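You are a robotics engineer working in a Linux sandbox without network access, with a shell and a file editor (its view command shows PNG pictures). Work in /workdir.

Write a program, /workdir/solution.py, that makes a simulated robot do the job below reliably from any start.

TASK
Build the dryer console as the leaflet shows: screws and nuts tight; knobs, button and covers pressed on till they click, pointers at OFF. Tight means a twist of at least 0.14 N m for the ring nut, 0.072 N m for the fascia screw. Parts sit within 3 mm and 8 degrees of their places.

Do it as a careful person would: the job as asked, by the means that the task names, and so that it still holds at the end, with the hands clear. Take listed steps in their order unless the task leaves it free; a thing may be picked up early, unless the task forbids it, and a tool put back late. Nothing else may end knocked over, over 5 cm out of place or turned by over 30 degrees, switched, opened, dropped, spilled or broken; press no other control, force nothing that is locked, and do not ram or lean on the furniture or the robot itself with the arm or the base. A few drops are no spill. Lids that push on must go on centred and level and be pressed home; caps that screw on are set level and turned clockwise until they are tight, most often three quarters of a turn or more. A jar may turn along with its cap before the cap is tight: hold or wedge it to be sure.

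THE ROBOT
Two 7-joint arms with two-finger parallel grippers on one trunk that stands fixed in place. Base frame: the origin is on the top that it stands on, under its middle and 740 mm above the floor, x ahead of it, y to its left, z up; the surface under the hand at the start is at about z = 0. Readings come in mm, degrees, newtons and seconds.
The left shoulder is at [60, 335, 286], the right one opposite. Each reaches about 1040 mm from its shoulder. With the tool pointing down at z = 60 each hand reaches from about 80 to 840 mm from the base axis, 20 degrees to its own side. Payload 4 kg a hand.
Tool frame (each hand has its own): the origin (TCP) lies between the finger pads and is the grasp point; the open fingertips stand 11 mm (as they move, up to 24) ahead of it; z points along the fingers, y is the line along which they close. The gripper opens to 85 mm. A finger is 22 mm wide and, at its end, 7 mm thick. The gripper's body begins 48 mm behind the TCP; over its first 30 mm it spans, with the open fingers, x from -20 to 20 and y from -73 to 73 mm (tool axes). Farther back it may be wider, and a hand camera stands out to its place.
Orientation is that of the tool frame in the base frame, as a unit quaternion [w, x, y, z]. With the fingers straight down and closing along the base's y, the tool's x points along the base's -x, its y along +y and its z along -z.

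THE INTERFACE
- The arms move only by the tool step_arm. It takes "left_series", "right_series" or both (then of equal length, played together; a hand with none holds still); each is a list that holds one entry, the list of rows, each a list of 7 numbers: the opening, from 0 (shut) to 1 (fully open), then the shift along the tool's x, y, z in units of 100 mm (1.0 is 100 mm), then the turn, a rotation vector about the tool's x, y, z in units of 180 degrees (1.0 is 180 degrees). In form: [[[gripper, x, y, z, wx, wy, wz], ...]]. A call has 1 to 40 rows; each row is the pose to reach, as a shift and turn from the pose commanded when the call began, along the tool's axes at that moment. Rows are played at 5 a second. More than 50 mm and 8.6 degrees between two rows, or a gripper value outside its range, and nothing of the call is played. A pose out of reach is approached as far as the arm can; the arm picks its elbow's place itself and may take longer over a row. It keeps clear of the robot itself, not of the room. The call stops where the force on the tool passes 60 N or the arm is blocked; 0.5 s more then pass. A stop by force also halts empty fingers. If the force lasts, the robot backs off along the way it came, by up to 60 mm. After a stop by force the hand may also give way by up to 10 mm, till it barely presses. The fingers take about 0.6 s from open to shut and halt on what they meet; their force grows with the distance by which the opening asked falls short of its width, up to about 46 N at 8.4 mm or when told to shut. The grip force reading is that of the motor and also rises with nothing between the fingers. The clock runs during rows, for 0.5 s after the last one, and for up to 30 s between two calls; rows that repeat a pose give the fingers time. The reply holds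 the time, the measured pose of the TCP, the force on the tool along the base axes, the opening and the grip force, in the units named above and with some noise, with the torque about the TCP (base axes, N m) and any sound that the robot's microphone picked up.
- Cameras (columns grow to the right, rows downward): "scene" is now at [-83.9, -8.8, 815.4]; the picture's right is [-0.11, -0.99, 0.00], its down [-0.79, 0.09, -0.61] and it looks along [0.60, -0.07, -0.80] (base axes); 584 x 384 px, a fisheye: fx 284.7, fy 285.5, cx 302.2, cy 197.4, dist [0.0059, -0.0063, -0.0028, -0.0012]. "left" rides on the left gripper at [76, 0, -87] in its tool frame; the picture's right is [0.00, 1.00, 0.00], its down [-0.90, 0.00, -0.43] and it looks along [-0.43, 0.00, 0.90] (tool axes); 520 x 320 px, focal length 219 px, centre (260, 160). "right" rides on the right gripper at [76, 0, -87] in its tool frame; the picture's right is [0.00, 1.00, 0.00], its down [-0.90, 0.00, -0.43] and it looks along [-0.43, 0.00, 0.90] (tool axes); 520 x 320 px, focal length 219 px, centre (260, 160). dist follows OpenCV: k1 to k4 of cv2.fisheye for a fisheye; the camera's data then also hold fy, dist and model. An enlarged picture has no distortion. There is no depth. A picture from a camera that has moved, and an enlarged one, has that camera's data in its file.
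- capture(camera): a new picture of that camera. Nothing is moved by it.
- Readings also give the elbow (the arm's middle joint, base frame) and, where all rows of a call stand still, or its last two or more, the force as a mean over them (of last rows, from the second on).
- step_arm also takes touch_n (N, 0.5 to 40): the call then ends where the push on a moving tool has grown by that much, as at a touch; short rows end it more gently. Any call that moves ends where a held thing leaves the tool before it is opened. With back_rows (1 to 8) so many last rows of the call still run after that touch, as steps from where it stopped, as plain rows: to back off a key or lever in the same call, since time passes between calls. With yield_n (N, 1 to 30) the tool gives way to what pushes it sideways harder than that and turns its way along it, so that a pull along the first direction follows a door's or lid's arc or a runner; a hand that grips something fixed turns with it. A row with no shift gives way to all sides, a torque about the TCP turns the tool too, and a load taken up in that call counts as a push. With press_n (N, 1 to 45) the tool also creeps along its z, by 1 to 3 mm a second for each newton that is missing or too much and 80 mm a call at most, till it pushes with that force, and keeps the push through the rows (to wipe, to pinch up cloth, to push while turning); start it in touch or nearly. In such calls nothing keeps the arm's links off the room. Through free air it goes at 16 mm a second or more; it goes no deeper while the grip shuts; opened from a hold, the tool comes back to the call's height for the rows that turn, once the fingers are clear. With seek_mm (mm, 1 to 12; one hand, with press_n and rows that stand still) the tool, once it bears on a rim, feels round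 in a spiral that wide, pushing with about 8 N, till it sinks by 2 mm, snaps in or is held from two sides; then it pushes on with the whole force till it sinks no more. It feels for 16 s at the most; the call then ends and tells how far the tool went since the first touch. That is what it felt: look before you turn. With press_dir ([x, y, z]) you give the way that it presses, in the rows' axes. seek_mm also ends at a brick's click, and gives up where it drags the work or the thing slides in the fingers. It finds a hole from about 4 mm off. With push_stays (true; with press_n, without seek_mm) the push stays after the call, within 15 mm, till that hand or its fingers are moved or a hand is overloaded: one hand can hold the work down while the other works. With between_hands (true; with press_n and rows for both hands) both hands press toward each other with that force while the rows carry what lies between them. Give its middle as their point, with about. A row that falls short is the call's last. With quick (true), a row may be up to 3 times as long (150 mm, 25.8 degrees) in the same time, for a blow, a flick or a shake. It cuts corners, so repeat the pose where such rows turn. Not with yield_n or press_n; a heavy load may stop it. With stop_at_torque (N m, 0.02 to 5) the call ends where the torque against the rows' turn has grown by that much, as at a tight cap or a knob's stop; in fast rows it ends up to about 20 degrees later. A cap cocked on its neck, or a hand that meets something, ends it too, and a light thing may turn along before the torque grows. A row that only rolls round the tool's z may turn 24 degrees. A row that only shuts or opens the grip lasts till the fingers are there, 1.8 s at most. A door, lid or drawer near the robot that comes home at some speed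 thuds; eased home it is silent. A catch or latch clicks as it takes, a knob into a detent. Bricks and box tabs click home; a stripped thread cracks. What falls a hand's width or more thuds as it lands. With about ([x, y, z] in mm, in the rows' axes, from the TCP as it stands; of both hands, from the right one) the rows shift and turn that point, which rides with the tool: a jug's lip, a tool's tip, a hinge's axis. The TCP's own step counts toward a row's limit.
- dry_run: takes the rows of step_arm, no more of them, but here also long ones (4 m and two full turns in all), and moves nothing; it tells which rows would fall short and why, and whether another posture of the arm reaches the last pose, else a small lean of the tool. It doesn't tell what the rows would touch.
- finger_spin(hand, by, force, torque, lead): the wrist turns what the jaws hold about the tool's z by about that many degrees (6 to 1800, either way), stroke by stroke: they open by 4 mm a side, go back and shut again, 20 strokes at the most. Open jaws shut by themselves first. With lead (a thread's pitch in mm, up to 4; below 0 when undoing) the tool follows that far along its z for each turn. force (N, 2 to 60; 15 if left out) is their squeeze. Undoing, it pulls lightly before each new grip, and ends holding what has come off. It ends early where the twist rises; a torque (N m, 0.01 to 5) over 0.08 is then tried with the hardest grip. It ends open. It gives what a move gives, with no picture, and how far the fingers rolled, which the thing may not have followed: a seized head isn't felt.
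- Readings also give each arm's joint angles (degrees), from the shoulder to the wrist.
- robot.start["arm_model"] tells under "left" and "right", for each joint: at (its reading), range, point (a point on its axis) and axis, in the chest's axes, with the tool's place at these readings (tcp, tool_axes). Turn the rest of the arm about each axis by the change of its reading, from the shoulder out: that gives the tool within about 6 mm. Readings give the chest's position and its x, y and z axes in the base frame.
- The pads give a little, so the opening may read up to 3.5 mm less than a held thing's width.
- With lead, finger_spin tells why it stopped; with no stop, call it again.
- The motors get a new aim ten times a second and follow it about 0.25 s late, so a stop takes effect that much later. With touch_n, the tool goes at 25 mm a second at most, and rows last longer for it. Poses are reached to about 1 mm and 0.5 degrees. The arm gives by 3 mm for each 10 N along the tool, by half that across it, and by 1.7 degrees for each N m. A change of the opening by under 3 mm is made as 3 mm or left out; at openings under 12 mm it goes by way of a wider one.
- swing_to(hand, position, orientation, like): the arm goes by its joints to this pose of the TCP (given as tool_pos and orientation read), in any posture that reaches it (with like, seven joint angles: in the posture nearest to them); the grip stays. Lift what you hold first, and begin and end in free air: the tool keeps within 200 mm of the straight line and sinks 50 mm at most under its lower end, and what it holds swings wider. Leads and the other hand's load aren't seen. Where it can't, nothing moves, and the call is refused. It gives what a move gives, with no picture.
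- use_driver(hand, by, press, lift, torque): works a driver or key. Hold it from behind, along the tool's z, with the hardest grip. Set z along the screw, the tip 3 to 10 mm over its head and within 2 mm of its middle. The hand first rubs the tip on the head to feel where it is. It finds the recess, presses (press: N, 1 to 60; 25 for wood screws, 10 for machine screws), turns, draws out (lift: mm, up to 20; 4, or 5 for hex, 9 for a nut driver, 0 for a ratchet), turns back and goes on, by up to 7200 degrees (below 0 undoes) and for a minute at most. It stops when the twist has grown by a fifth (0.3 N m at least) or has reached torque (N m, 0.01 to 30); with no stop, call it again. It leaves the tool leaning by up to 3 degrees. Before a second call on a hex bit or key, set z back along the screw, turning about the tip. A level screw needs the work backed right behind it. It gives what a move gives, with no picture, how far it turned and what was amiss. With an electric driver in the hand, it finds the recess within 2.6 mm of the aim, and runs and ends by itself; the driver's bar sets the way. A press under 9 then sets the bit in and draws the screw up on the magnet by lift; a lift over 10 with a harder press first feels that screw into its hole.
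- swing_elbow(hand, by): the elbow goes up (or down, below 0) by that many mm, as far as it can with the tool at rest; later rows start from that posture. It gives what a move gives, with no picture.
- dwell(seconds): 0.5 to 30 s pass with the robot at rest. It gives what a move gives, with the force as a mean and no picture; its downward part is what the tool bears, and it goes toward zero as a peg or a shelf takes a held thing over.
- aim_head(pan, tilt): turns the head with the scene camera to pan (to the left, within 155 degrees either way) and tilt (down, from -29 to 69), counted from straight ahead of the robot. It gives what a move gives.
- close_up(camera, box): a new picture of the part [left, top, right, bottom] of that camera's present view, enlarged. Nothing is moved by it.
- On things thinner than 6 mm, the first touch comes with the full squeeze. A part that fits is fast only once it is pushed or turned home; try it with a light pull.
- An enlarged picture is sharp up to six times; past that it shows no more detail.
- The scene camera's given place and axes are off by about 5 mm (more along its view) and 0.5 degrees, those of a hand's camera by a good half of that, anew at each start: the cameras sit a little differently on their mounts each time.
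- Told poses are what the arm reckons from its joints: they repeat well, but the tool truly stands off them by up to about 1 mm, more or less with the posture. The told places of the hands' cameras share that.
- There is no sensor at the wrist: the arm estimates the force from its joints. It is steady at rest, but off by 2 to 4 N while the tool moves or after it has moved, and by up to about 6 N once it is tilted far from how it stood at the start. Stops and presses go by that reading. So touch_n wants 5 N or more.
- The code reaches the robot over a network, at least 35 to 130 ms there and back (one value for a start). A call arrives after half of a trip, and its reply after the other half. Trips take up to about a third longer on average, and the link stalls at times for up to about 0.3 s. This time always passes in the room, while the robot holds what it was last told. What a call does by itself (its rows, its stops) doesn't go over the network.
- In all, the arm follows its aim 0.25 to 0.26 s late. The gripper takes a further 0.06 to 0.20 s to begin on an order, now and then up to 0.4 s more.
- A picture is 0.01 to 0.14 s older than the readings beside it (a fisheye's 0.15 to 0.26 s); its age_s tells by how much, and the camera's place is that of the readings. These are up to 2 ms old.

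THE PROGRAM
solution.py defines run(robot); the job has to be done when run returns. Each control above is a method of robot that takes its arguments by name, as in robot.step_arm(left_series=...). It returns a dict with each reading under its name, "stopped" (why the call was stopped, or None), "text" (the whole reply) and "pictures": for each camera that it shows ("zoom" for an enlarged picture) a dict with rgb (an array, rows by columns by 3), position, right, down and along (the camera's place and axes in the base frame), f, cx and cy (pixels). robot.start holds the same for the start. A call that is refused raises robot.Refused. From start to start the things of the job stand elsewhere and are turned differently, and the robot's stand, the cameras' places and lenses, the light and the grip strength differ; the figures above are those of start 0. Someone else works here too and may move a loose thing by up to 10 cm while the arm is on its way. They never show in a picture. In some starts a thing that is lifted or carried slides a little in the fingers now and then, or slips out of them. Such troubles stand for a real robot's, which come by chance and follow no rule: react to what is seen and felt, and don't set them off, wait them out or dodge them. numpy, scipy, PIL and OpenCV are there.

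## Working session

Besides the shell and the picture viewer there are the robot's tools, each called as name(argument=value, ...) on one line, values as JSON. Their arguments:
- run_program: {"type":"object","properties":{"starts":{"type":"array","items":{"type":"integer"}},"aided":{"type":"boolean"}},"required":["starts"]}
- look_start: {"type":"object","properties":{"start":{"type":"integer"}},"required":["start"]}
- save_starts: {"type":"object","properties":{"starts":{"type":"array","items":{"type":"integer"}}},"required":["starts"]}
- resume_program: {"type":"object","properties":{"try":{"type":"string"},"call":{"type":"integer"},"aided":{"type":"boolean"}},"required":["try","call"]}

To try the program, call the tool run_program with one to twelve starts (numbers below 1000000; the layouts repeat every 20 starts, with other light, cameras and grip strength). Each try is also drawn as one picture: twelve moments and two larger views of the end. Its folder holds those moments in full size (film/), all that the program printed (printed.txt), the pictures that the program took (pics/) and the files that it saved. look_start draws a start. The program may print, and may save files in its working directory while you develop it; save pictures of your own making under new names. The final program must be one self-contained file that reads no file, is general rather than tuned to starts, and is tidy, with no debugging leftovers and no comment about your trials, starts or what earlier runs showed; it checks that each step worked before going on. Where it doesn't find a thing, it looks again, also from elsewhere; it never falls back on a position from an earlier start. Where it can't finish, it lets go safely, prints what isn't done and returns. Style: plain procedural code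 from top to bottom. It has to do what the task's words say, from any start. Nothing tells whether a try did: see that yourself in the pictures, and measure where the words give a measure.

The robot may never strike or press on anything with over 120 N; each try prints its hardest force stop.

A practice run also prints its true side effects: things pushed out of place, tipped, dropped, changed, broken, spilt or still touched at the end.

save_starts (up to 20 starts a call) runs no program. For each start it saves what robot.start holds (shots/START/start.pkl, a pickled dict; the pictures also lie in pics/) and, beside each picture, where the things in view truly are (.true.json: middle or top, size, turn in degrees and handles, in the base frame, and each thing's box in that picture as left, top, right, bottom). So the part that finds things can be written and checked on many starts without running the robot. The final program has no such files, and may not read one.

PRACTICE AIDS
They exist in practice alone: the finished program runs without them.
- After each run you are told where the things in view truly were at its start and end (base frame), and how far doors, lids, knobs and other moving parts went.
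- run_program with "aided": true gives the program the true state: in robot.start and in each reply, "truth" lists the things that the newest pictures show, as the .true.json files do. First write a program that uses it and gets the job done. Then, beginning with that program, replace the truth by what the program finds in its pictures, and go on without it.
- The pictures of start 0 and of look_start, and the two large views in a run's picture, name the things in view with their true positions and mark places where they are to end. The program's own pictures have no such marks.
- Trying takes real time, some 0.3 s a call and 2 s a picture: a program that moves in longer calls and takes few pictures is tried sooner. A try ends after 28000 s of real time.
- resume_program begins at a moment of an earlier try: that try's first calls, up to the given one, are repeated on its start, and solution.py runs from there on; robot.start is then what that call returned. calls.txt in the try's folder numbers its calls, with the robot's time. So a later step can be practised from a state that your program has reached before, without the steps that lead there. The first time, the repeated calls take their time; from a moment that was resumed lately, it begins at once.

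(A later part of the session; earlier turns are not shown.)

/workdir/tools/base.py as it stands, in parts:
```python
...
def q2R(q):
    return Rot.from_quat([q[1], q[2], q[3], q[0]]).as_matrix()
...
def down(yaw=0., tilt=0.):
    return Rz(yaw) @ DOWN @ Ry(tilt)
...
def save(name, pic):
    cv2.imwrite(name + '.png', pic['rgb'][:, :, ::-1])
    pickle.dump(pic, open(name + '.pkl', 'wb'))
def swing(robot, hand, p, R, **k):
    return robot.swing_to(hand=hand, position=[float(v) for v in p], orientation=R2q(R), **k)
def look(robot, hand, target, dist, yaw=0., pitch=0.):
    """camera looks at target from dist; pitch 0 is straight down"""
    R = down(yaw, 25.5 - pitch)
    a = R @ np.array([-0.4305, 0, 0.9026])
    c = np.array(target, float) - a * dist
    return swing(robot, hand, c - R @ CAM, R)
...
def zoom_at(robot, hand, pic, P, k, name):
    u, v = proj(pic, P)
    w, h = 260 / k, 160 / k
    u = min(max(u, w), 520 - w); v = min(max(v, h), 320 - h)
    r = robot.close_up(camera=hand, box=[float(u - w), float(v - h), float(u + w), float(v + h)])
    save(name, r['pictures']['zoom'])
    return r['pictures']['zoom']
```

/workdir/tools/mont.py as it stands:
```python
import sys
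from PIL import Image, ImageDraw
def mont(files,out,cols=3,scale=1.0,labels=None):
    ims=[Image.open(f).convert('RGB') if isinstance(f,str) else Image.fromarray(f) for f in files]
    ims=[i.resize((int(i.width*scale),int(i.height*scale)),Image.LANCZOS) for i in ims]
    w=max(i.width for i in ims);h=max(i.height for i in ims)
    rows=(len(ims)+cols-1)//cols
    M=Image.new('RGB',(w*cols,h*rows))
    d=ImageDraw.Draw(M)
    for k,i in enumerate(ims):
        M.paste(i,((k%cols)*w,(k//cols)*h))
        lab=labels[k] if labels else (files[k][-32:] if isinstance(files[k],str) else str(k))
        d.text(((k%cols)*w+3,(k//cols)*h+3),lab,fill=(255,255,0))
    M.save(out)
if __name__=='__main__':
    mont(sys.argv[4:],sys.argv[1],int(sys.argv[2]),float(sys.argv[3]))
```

run_program(starts=[0], aided=true)

```text
start 0: the program ran to its end; ended at 42 s after 47 calls; force stops 0; side effects: none; picture: runs/004_start0/film.png
truly, at the start (base frame, mm): console housing middle [508.0, -134.0, 17.0], turned 99.0 degrees; timer switch middle [632.0, -508.0, 32.0], turned 96.0 degrees; heat switch middle [560.0, -515.0, 32.0], turned 96.0 degrees; signal switch middle [704.0, -500.0, 32.0], turned 96.0 degrees; buzzer middle [697.0, -415.0, 17.0], turned 96.0 degrees; time display middle [623.0, -423.0, 21.0], turned 96.0 degrees; start switch middle [554.0, -431.0, 26.0], turned 96.0 degrees; console fascia middle [673.0, -126.0, 19.0], turned 93.0 degrees; ring nut middle [628.0, 233.0, 8.0], turned 95.0 degrees; control knob middle [632.0, 177.0, 17.0], turned 95.0 degrees; ring nut middle [562.0, 228.0, 8.0], turned 95.0 degrees; control knob middle [566.0, 171.0, 17.0], turned 95.0 degrees; ring nut middle [496.0, 223.0, 8.0], turned 95.0 degrees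; control knob middle [501.0, 166.0, 17.0], turned 95.0 degrees; start button middle [412.0, 203.0, 11.0], turned 38.0 degrees; fascia screw middle [304.0, 197.0, 4.0], turned -21.0 degrees
truly, at the end (base frame, mm): console housing middle [508.0, -134.0, 17.0], turned 99.0 degrees; timer switch middle [632.0, -508.0, 32.0], turned 96.0 degrees; heat switch middle [560.0, -515.0, 32.0], turned 96.0 degrees; signal switch middle [704.0, -500.0, 32.0], turned 96.0 degrees; buzzer middle [697.0, -415.0, 17.0], turned 96.0 degrees; time display middle [623.0, -423.0, 21.0], turned 96.0 degrees; start switch middle [554.0, -431.0, 26.0], turned 96.0 degrees; console fascia middle [673.0, -126.0, 19.0], turned 93.0 degrees; ring nut middle [628.0, 233.0, 8.0], turned 95.0 degrees; control knob middle [632.0, 177.0, 17.0], turned 95.0 degrees; ring nut middle [562.0, 228.0, 8.0], turned 95.0 degrees; control knob middle [566.0, 171.0, 17.0], turned 95.0 degrees; ring nut middle [496.0, 223.0, 8.0], turned 95.0 degrees; control knob middle [501.0, 166.0, 17.0], turned 95.0 degrees; start button middle [412.0, 203.0, 11.0], turned 38.0 degrees; fascia screw middle [304.0, 197.0, 4.0], turned -21.0 degrees
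```

```bash
cd /workdir; cat > tools/m.sh <<'E'
#!/bin/bash
# m.sh rundir cols scale names...
d=$(ls -d /workdir/runs/$1*); c=$2; s=$3; shift 3
f=""; for n in "$@"; do f="$f $d/$n.png"; done
python3 /workdir/tools/mont.py /workdir/view/a.png $c $s $f
E
chmod +x tools/m.sh; tools/m.sh 004 4 0.9 st st0 st1 st2 st3 st4 st5 st6 su su0 su1 su2 su3 su4 su5 su6
```

```text
(no output)
```

View /workdir/view/a.png

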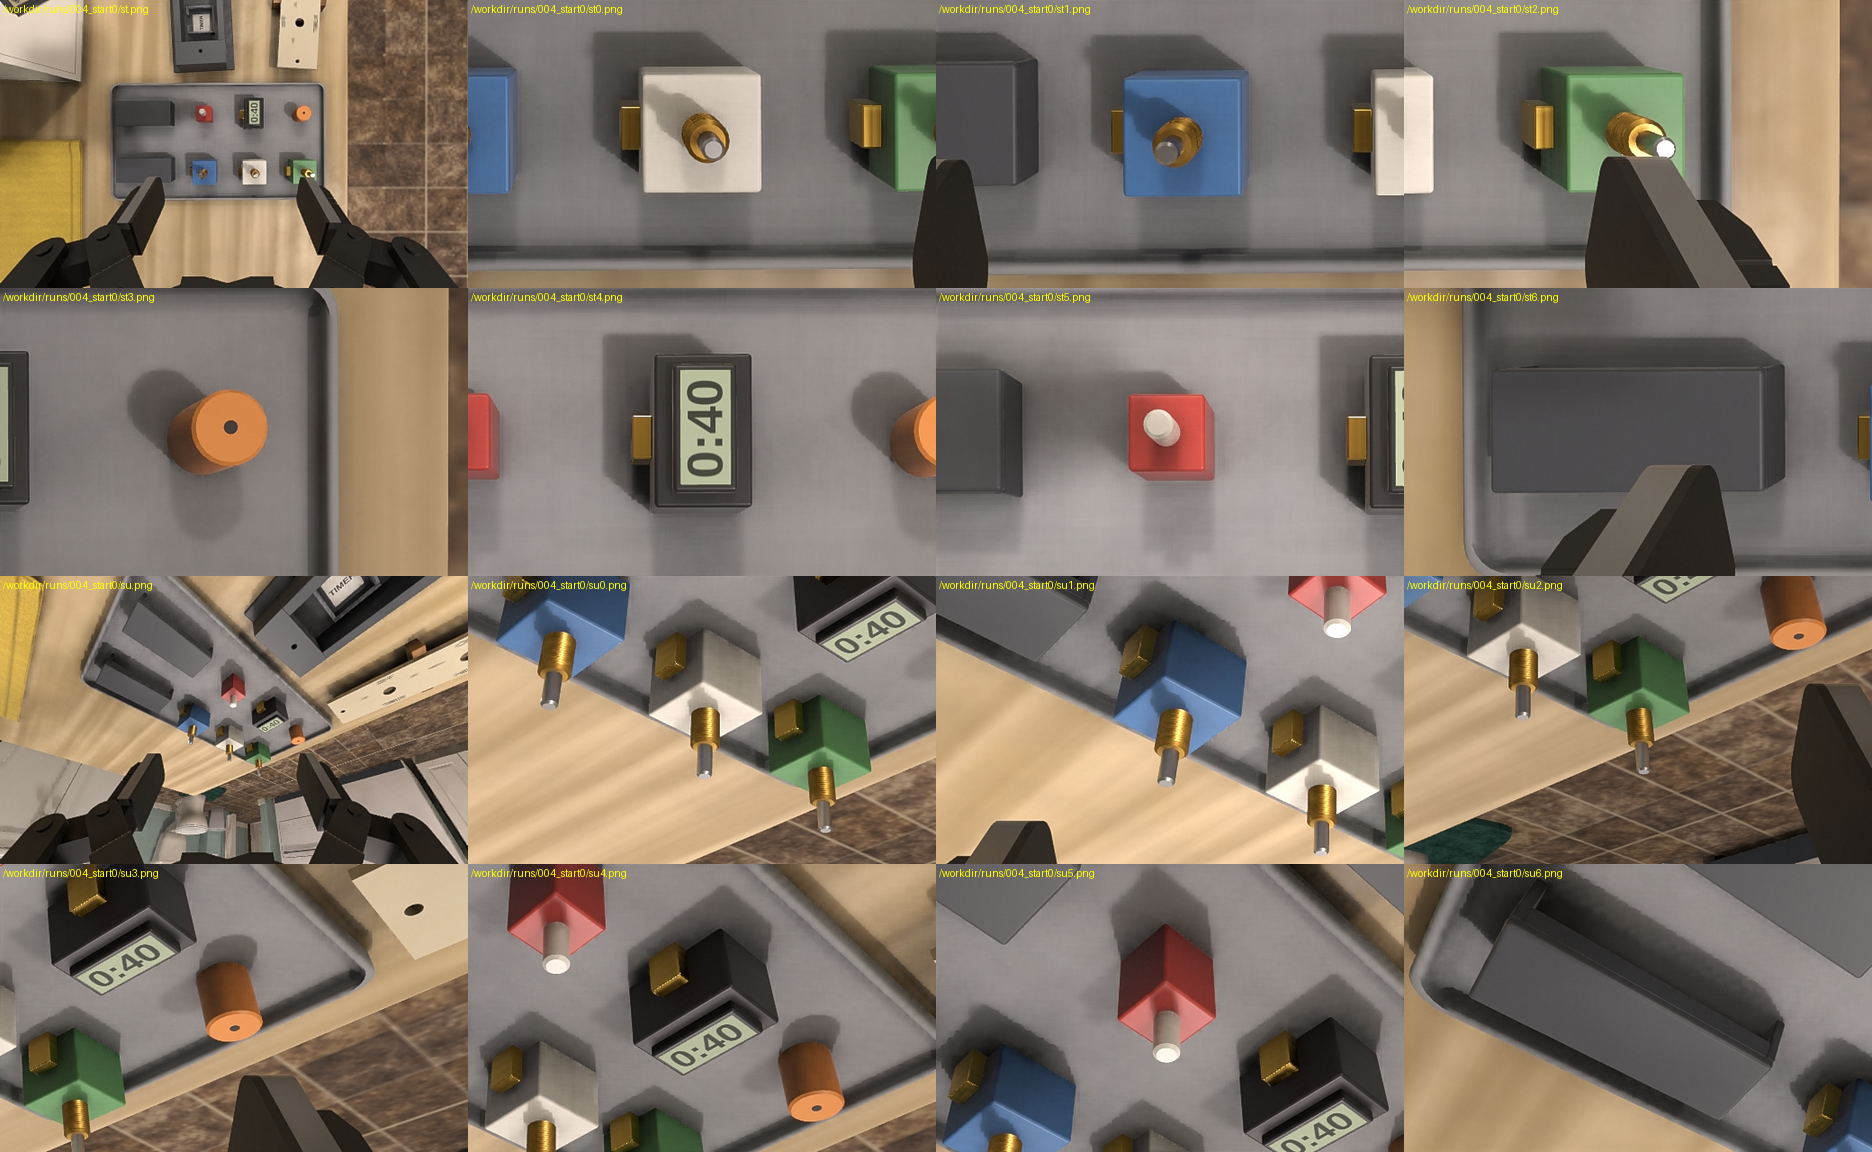

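```bash
cd /workdir; tools/m.sh 004 3 1.1 ho ho0 ho1 ho2 ho3 ho4 fa fa0 fa1 fa2 fa3; cp view/a.png view/b.png; tools/m.sh 004 3 1.0 kt kt0 kt1 kt2 kt3 kt4 ku ku0 ku1 ku2 ku3 ku4
```

```text
(no output)
```

View /workdir/view/b.png

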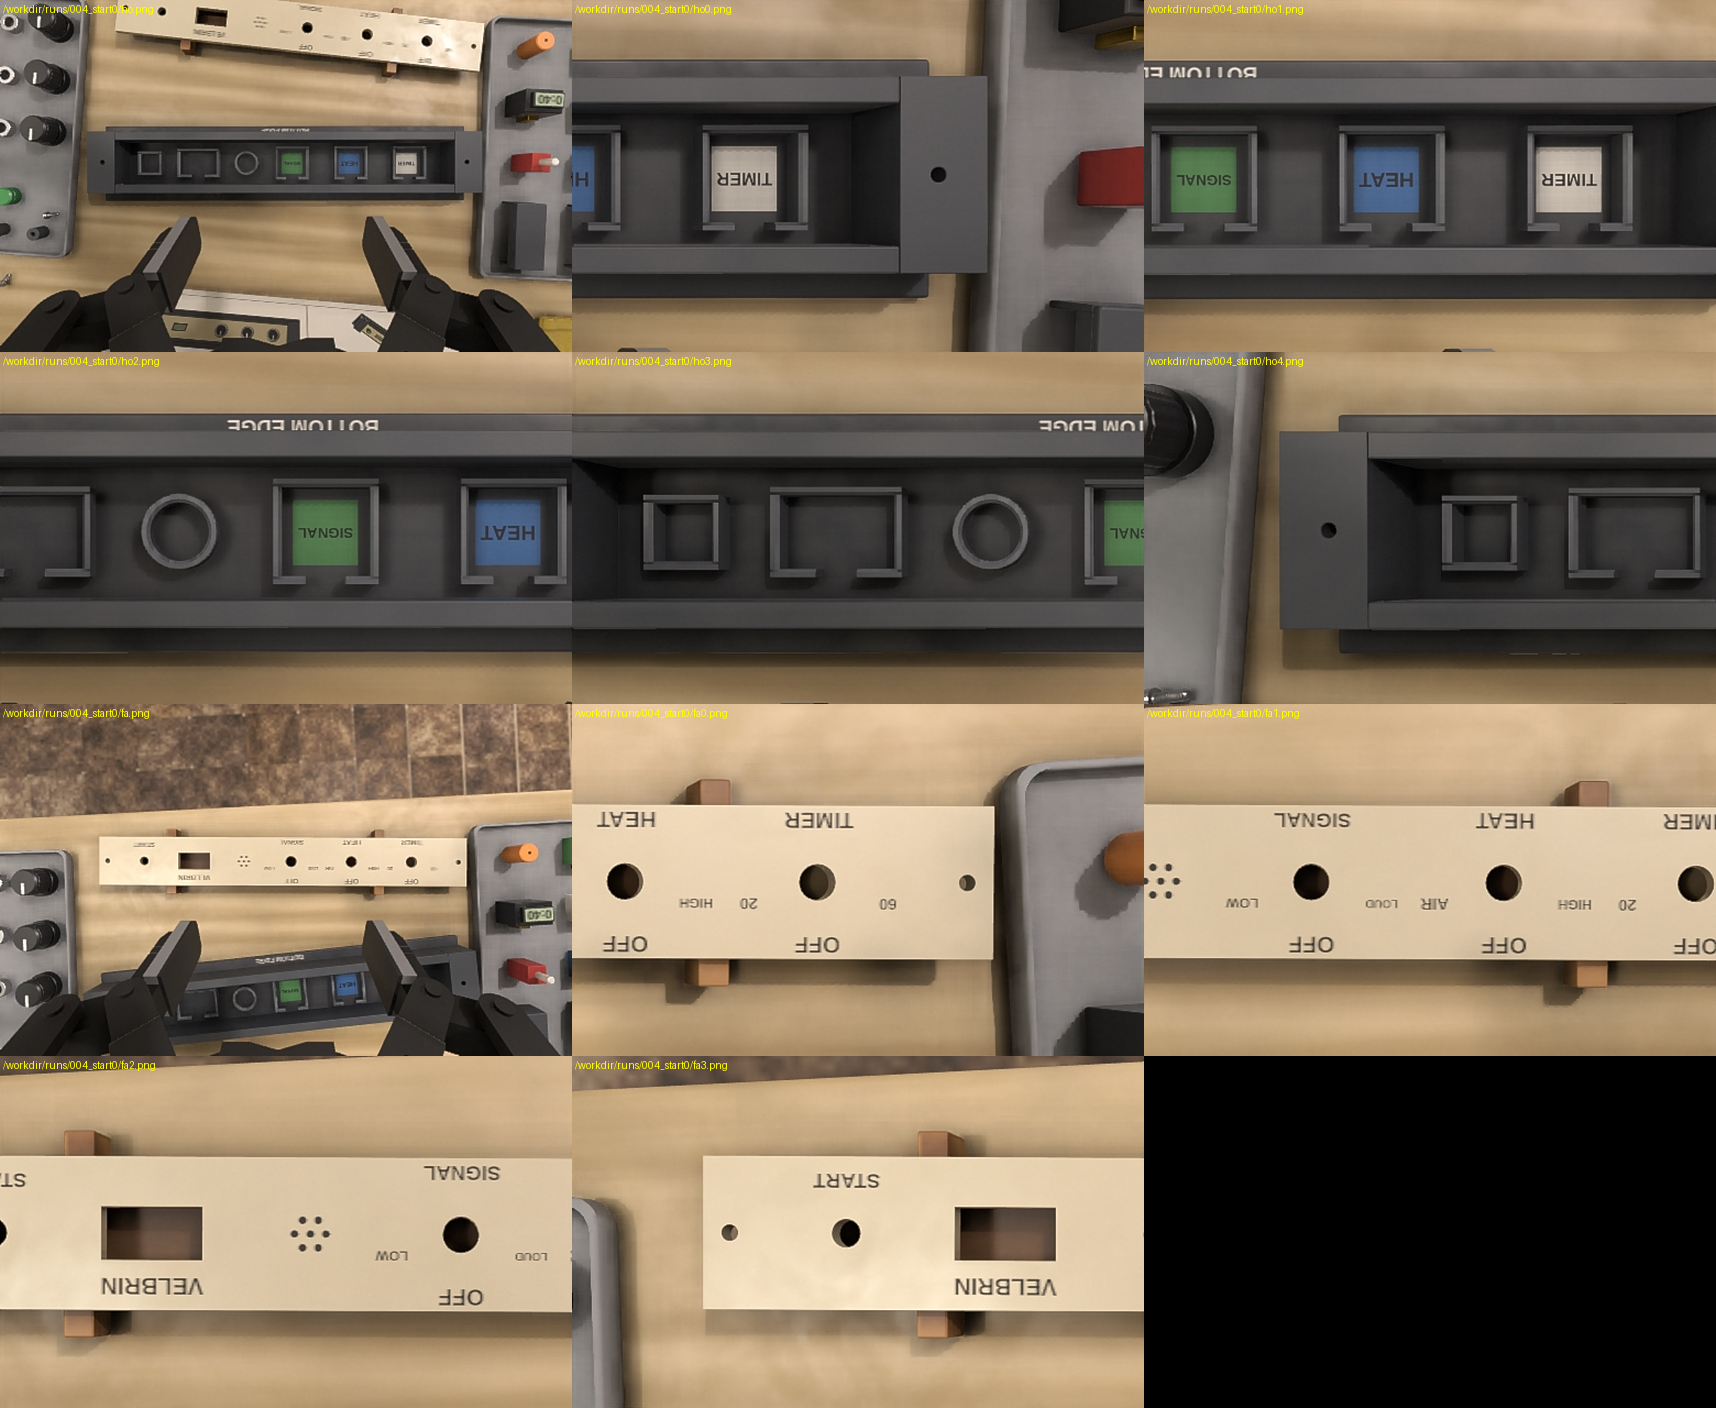

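View /workdir/view/a.png

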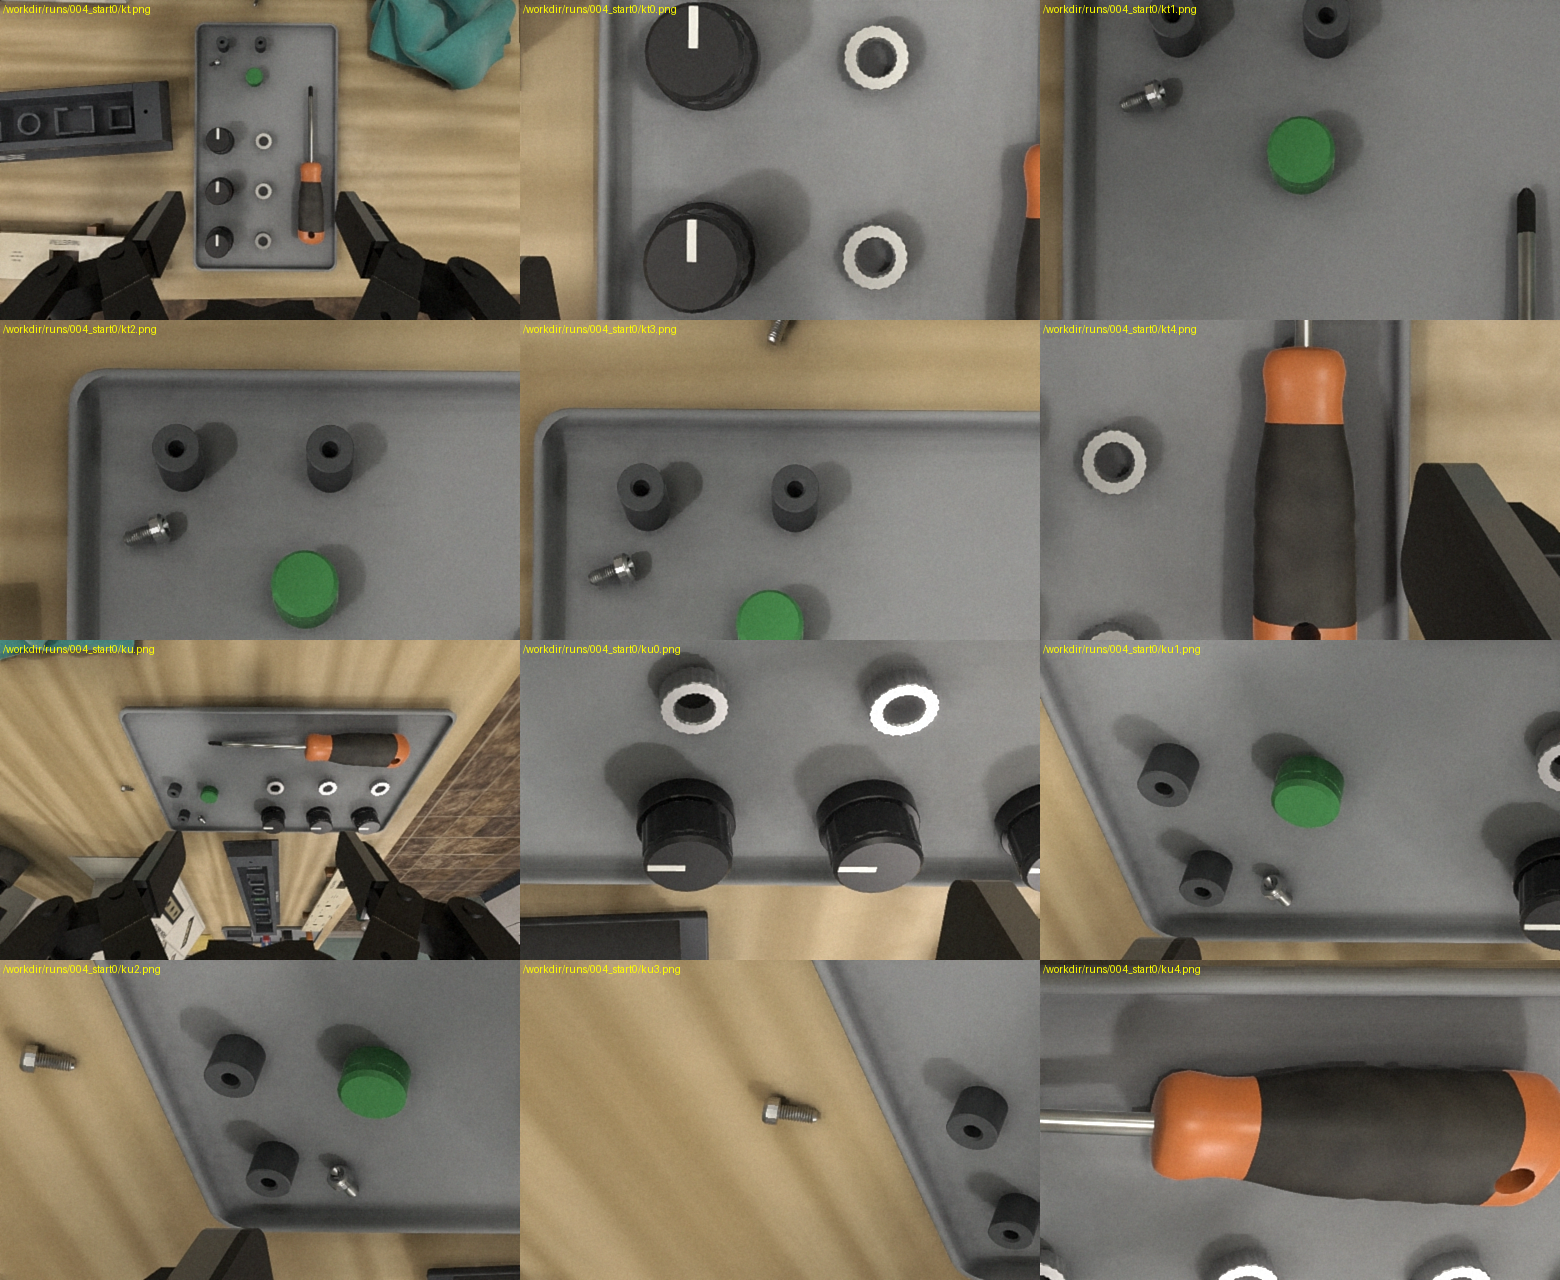

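```bash
cd /workdir; python3 - <<'E'
import pickle,numpy as np,sys
sys.path.insert(0,'tools')
from base import *
np.set_printoptions(precision=2,suppress=True,linewidth=150)
for st in range(20):
  s=pickle.load(open(f'shots/{st}/start.pkl','rb'))
  o=[]
  for h in ('left','right'):
    p=s['pictures'][h];R=q2R(s[h+'_orientation'])
    o.append(f"{R.T@(p['position']-s[h+'_tool_pos'])} {R.T@p['along']} f{p['f']} {p['cx']} {p['cy']} {'dist' in p} m{p['rgb'].mean():.0f}")
  print(st,*o,s['pictures']['scene']['f'],s['pictures']['scene']['position'])
E
cat tools/base.py > solution.py; cat >> solution.py <<'E'
def run(robot):
    def cap(h,n):
        p=robot.capture(camera=h)['pictures'][h]; save(n,p); return p
    def views(h,name,T,dist,yaws,pts,k,pitch=25.5):
        for j,y in enumerate(yaws):
            try: look(robot,h,T,dist,y,pitch)
            except robot.Refused as e: print(name,y,e); continue
            p=cap(h,f'{name}{j}')
            for i,P in enumerate(pts): zoom_at(robot,h,p,P,k,f'{name}{j}_{i}')
    swing(robot,'left',[450,300,300],down(0))
    a=np.radians(99); u=np.array([np.cos(a),np.sin(a),0]); H=np.array([508,-134,20.])
    views('right','hA',H+u*150,230,[9,-81,-171],[H+u*190,H+u*110],4,35)
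    views('right','hB',H-u*150,230,[9,-81,-171],[H-u*190,H-u*90],4,35)
    views('right','sw',[590,-470,20],240,[6,-84,-174],[[560,-515,30],[554,-431,25],[623,-423,22],[697,-415,17]],5,35)
    views('right','cv',[478,-440,15],240,[-84],[[478,-440,15]],4,62)
    views('right','cw',[478,-480,15],260,[-174],[[478,-440,15],[560,-515,30]],4,55)
    swing(robot,'right',[450,-400,300],down(0))
    views('left','kn',[470,200,10],230,[5,-85,-175],[[501,166,17],[496,223,8],[412,203,11],[400,155,8]],6,40)
    views('left','sc',[304,197,4],200,[-111],[[304,197,4]],6,25.5)
E
```

```text
0 [ 77.    0.6 -86.9] [-0.43 -0.    0.9 ] f218.7 260.0 160.0 False m111 [ 76.6    0.32 -86.1 ] [-0.43 -0.    0.9 ] f218.7 260.0 160.0 False m118 284.7 [-83.9  -8.8 815.4]
1 [ 77.2   0.4 -86.9] [-0.43 -0.    0.9 ] f218.7 260.0 160.0 False m123 [ 76.7  -0.1 -86. ] [-0.43 -0.    0.9 ] f218.7 260.0 160.0 False m110 284.7 [-77.4 -21.4 829. ]
2 [ 76.6   0.8 -87. ] [-0.43 -0.    0.9 ] f218.7 260.0 160.0 False m86 [ 76.73  -0.12 -86.15] [-0.43 -0.    0.9 ] f218.7 260.0 160.0 False m97 284.7 [-79.4 -30.  830.4]
3 [ 77.1   0.5 -87. ] [-0.43  0.    0.9 ] f218.7 260.0 160.0 False m99 [ 76.4   0.1 -86.3] [-0.43  0.    0.9 ] f218.7 260.0 160.0 False m90 284.7 [-104.1  -14.9  795.1]
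4 [ 76.8   0.7 -87.2] [-0.43 -0.    0.9 ] f218.7 260.0 160.0 False m126 [ 76.6  -0.2 -86.1] [-0.43 -0.    0.9 ] f218.7 260.0 160.0 False m126 284.7 [-87.6  -0.8 810.5]
5 [ 76.8   0.5 -87.3] [-0.43  0.    0.9 ] f218.7 260.0 160.0 False m102 [ 76.7   -0.33 -86.5 ] [-0.43  0.    0.9 ] f218.7 260.0 160.0 False m95 284.7 [-95.4 -16.5 804.5]
6 [ 76.8    0.75 -87.5 ] [-0.43  0.    0.9 ] f218.7 260.0 160.0 False m86 [ 76.4  -0.3 -86. ] [-0.43  0.    0.9 ] f218.7 260.0 160.0 False m99 284.7 [-106.9  -45.3  807.6]
7 [ 76.87   1.05 -86.95] [-0.43 -0.    0.9 ] f218.7 260.0 160.0 False m109 [ 76.43  -0.28 -86.35] [-0.43 -0.    0.9 ] f218.7 260.0 160.0 False m127 284.7 [-73.1  -9.  833.1]
8 [ 76.9   0.8 -87. ] [-0.43  0.    0.9 ] f218.7 260.0 160.0 False m132 [ 76.8   0.1 -86.1] [-0.43  0.    0.9 ] f218.7 260.0 160.0 False m121 284.7 [-83.6 -28.5 822.6]
9 [ 77.    0.3 -87.1] [-0.43 -0.    0.9 ] f218.7 260.0 160.0 False m110 [ 76.63  -0.2  -86.35] [-0.43 -0.    0.9 ] f218.7 260.0 160.0 False m111 284.7 [-84.9 -10.9 814.6]
10 [ 77.1    0.67 -87.4 ] [-0.43 -0.    0.9 ] f218.7 260.0 160.0 False m95 [ 76.5  -0.4 -86.1] [-0.43 -0.    0.9 ] f218.7 260.0 160.0 False m107 284.7 [-72.3  19.6 838.7]
11 [ 76.93   0.5  -87.05] [-0.43 -0.    0.9 ] f218.7 260.0 160.0 False m104 [ 76.6   -0.27 -86.1 ] [-0.43  0.    0.9 ] f218.7 260.0 160.0 False m112 284.7 [-108.   -28.5  798.2]
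12 [ 76.7   0.6 -87.1] [-0.43  0.    0.9 ] f218.7 260.0 160.0 False m110 [ 76.6  -0.2 -86.3] [-0.43  0.    0.9 ] f218.7 260.0 160.0 False m107 284.7 [-79.8 -14.6 822.5]
13 [ 77.2    0.35 -87.1 ] [-0.43  0.    0.9 ] f218.7 260.0 160.0 False m99 [ 76.6   -0.05 -86.  ] [-0.43 -0.    0.9 ] f218.7 260.0 160.0 False m107 284.7 [-83.7  -5.5 815.4]
14 [ 77.2   0.4 -87.1] [-0.43  0.    0.9 ] f218.7 260.0 160.0 False m93 [ 76.9   -0.07 -86.4 ] [-0.43  0.    0.9 ] f218.7 260.0 160.0 False m124 284.7 [-83.  -46.9 839.5]
15 [ 77.    0.6 -87.2] [-0.43  0.    0.9 ] f218.7 260.0 160.0 False m106 [ 76.73   0.13 -86.05] [-0.43  0.    0.9 ] f218.7 260.0 160.0 False m117 284.7 [-88.8 -48.5 830.5]
16 [ 76.7    0.47 -87.2 ] [-0.43 -0.    0.9 ] f218.7 260.0 160.0 False m99 [ 76.9   -0.25 -86.2 ] [-0.43  0.    0.9 ] f218.7 260.0 160.0 False m109 284.7 [-107.6  -32.5  800.1]
17 [ 76.9    0.65 -87.  ] [-0.43  0.    0.9 ] f218.7 260.0 160.0 False m105 [ 76.6  -0.2 -86.1] [-0.43  0.    0.9 ] f218.7 260.0 160.0 False m108 284.7 [-92.5   9.7 806.1]
18 [ 76.6    0.65 -87.1 ] [-0.43 -0.    0.9 ] f218.7 260.0 160.0 False m102 [ 76.7   -0.15 -86.2 ] [-0.43  0.    0.9 ] f218.7 260.0 160.0 False m99 284.7 [-73.9   4.4 830.9]
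19 [ 77.07   0.5  -87.05] [-0.43  0.    0.9 ] f218.7 260.0 160.0 False m95 [ 76.53  -0.05 -86.35] [-0.43  0.    0.9 ] f218.7 260.0 160.0 False m100 284.7 [-89.9 -13.9 809.5]
```

run_program(starts=[0], aided=true)

```text
start 0: the program ran to its end; ended at 105 s after 72 calls; force stops 0; side effects: none; picture: runs/005_start0/film.png
truly, at the start (base frame, mm): console housing middle [508.0, -134.0, 17.0], turned 99.0 degrees; timer switch middle [632.0, -508.0, 32.0], turned 96.0 degrees; heat switch middle [560.0, -515.0, 32.0], turned 96.0 degrees; signal switch middle [704.0, -500.0, 32.0], turned 96.0 degrees; buzzer middle [697.0, -415.0, 17.0], turned 96.0 degrees; time display middle [623.0, -423.0, 21.0], turned 96.0 degrees; start switch middle [554.0, -431.0, 26.0], turned 96.0 degrees; console fascia middle [673.0, -126.0, 19.0], turned 93.0 degrees; ring nut middle [628.0, 233.0, 8.0], turned 95.0 degrees; control knob middle [632.0, 177.0, 17.0], turned 95.0 degrees; ring nut middle [562.0, 228.0, 8.0], turned 95.0 degrees; control knob middle [566.0, 171.0, 17.0], turned 95.0 degrees; ring nut middle [496.0, 223.0, 8.0], turned 95.0 degrees; control knob middle [501.0, 166.0, 17.0], turned 95.0 degrees; start button middle [412.0, 203.0, 11.0], turned 38.0 degrees; fascia screw middle [304.0, 197.0, 4.0], turned -21.0 degrees
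truly, at the end (base frame, mm): console housing middle [508.0, -134.0, 17.0], turned 99.0 degrees; timer switch middle [632.0, -508.0, 32.0], turned 96.0 degrees; heat switch middle [560.0, -515.0, 32.0], turned 96.0 degrees; signal switch middle [704.0, -500.0, 32.0], turned 96.0 degrees; buzzer middle [697.0, -415.0, 17.0], turned 96.0 degrees; time display middle [623.0, -423.0, 21.0], turned 96.0 degrees; start switch middle [554.0, -431.0, 26.0], turned 96.0 degrees; console fascia middle [673.0, -126.0, 19.0], turned 93.0 degrees; control knob middle [632.0, 177.0, 17.0], turned 95.0 degrees; control knob middle [566.0, 171.0, 17.0], turned 95.0 degrees; ring nut middle [496.0, 223.0, 8.0], turned 95.0 degrees; control knob middle [501.0, 166.0, 17.0], turned 95.0 degrees; start button middle [412.0, 203.0, 11.0], turned 38.0 degrees; fascia screw middle [304.0, 197.0, 4.0], turned -21.0 degrees; end cover middle [475.0, -522.0, 15.0], turned 96.0 degrees; fascia screw middle [397.0, 148.0, 8.0], turned -73.0 degrees
```

```bash
cd /workdir; cat runs/005*/printed.txt; tools/m.sh 005 3 1.1 hA0_0 hA1_0 hA2_0 hA0_1 hA1_1 hA2_1 hB0_0 hB1_0 hB2_0; cp view/a.png view/b.png; tools/m.sh 005 4 0.9 sw0_0 sw1_0 sw2_0 cv0_0 sw1_1 sw1_2 cw0_0 cw0_1 kn1_0 kn1_1 kn1_2 sc0_0
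```

```text
(no output)
```

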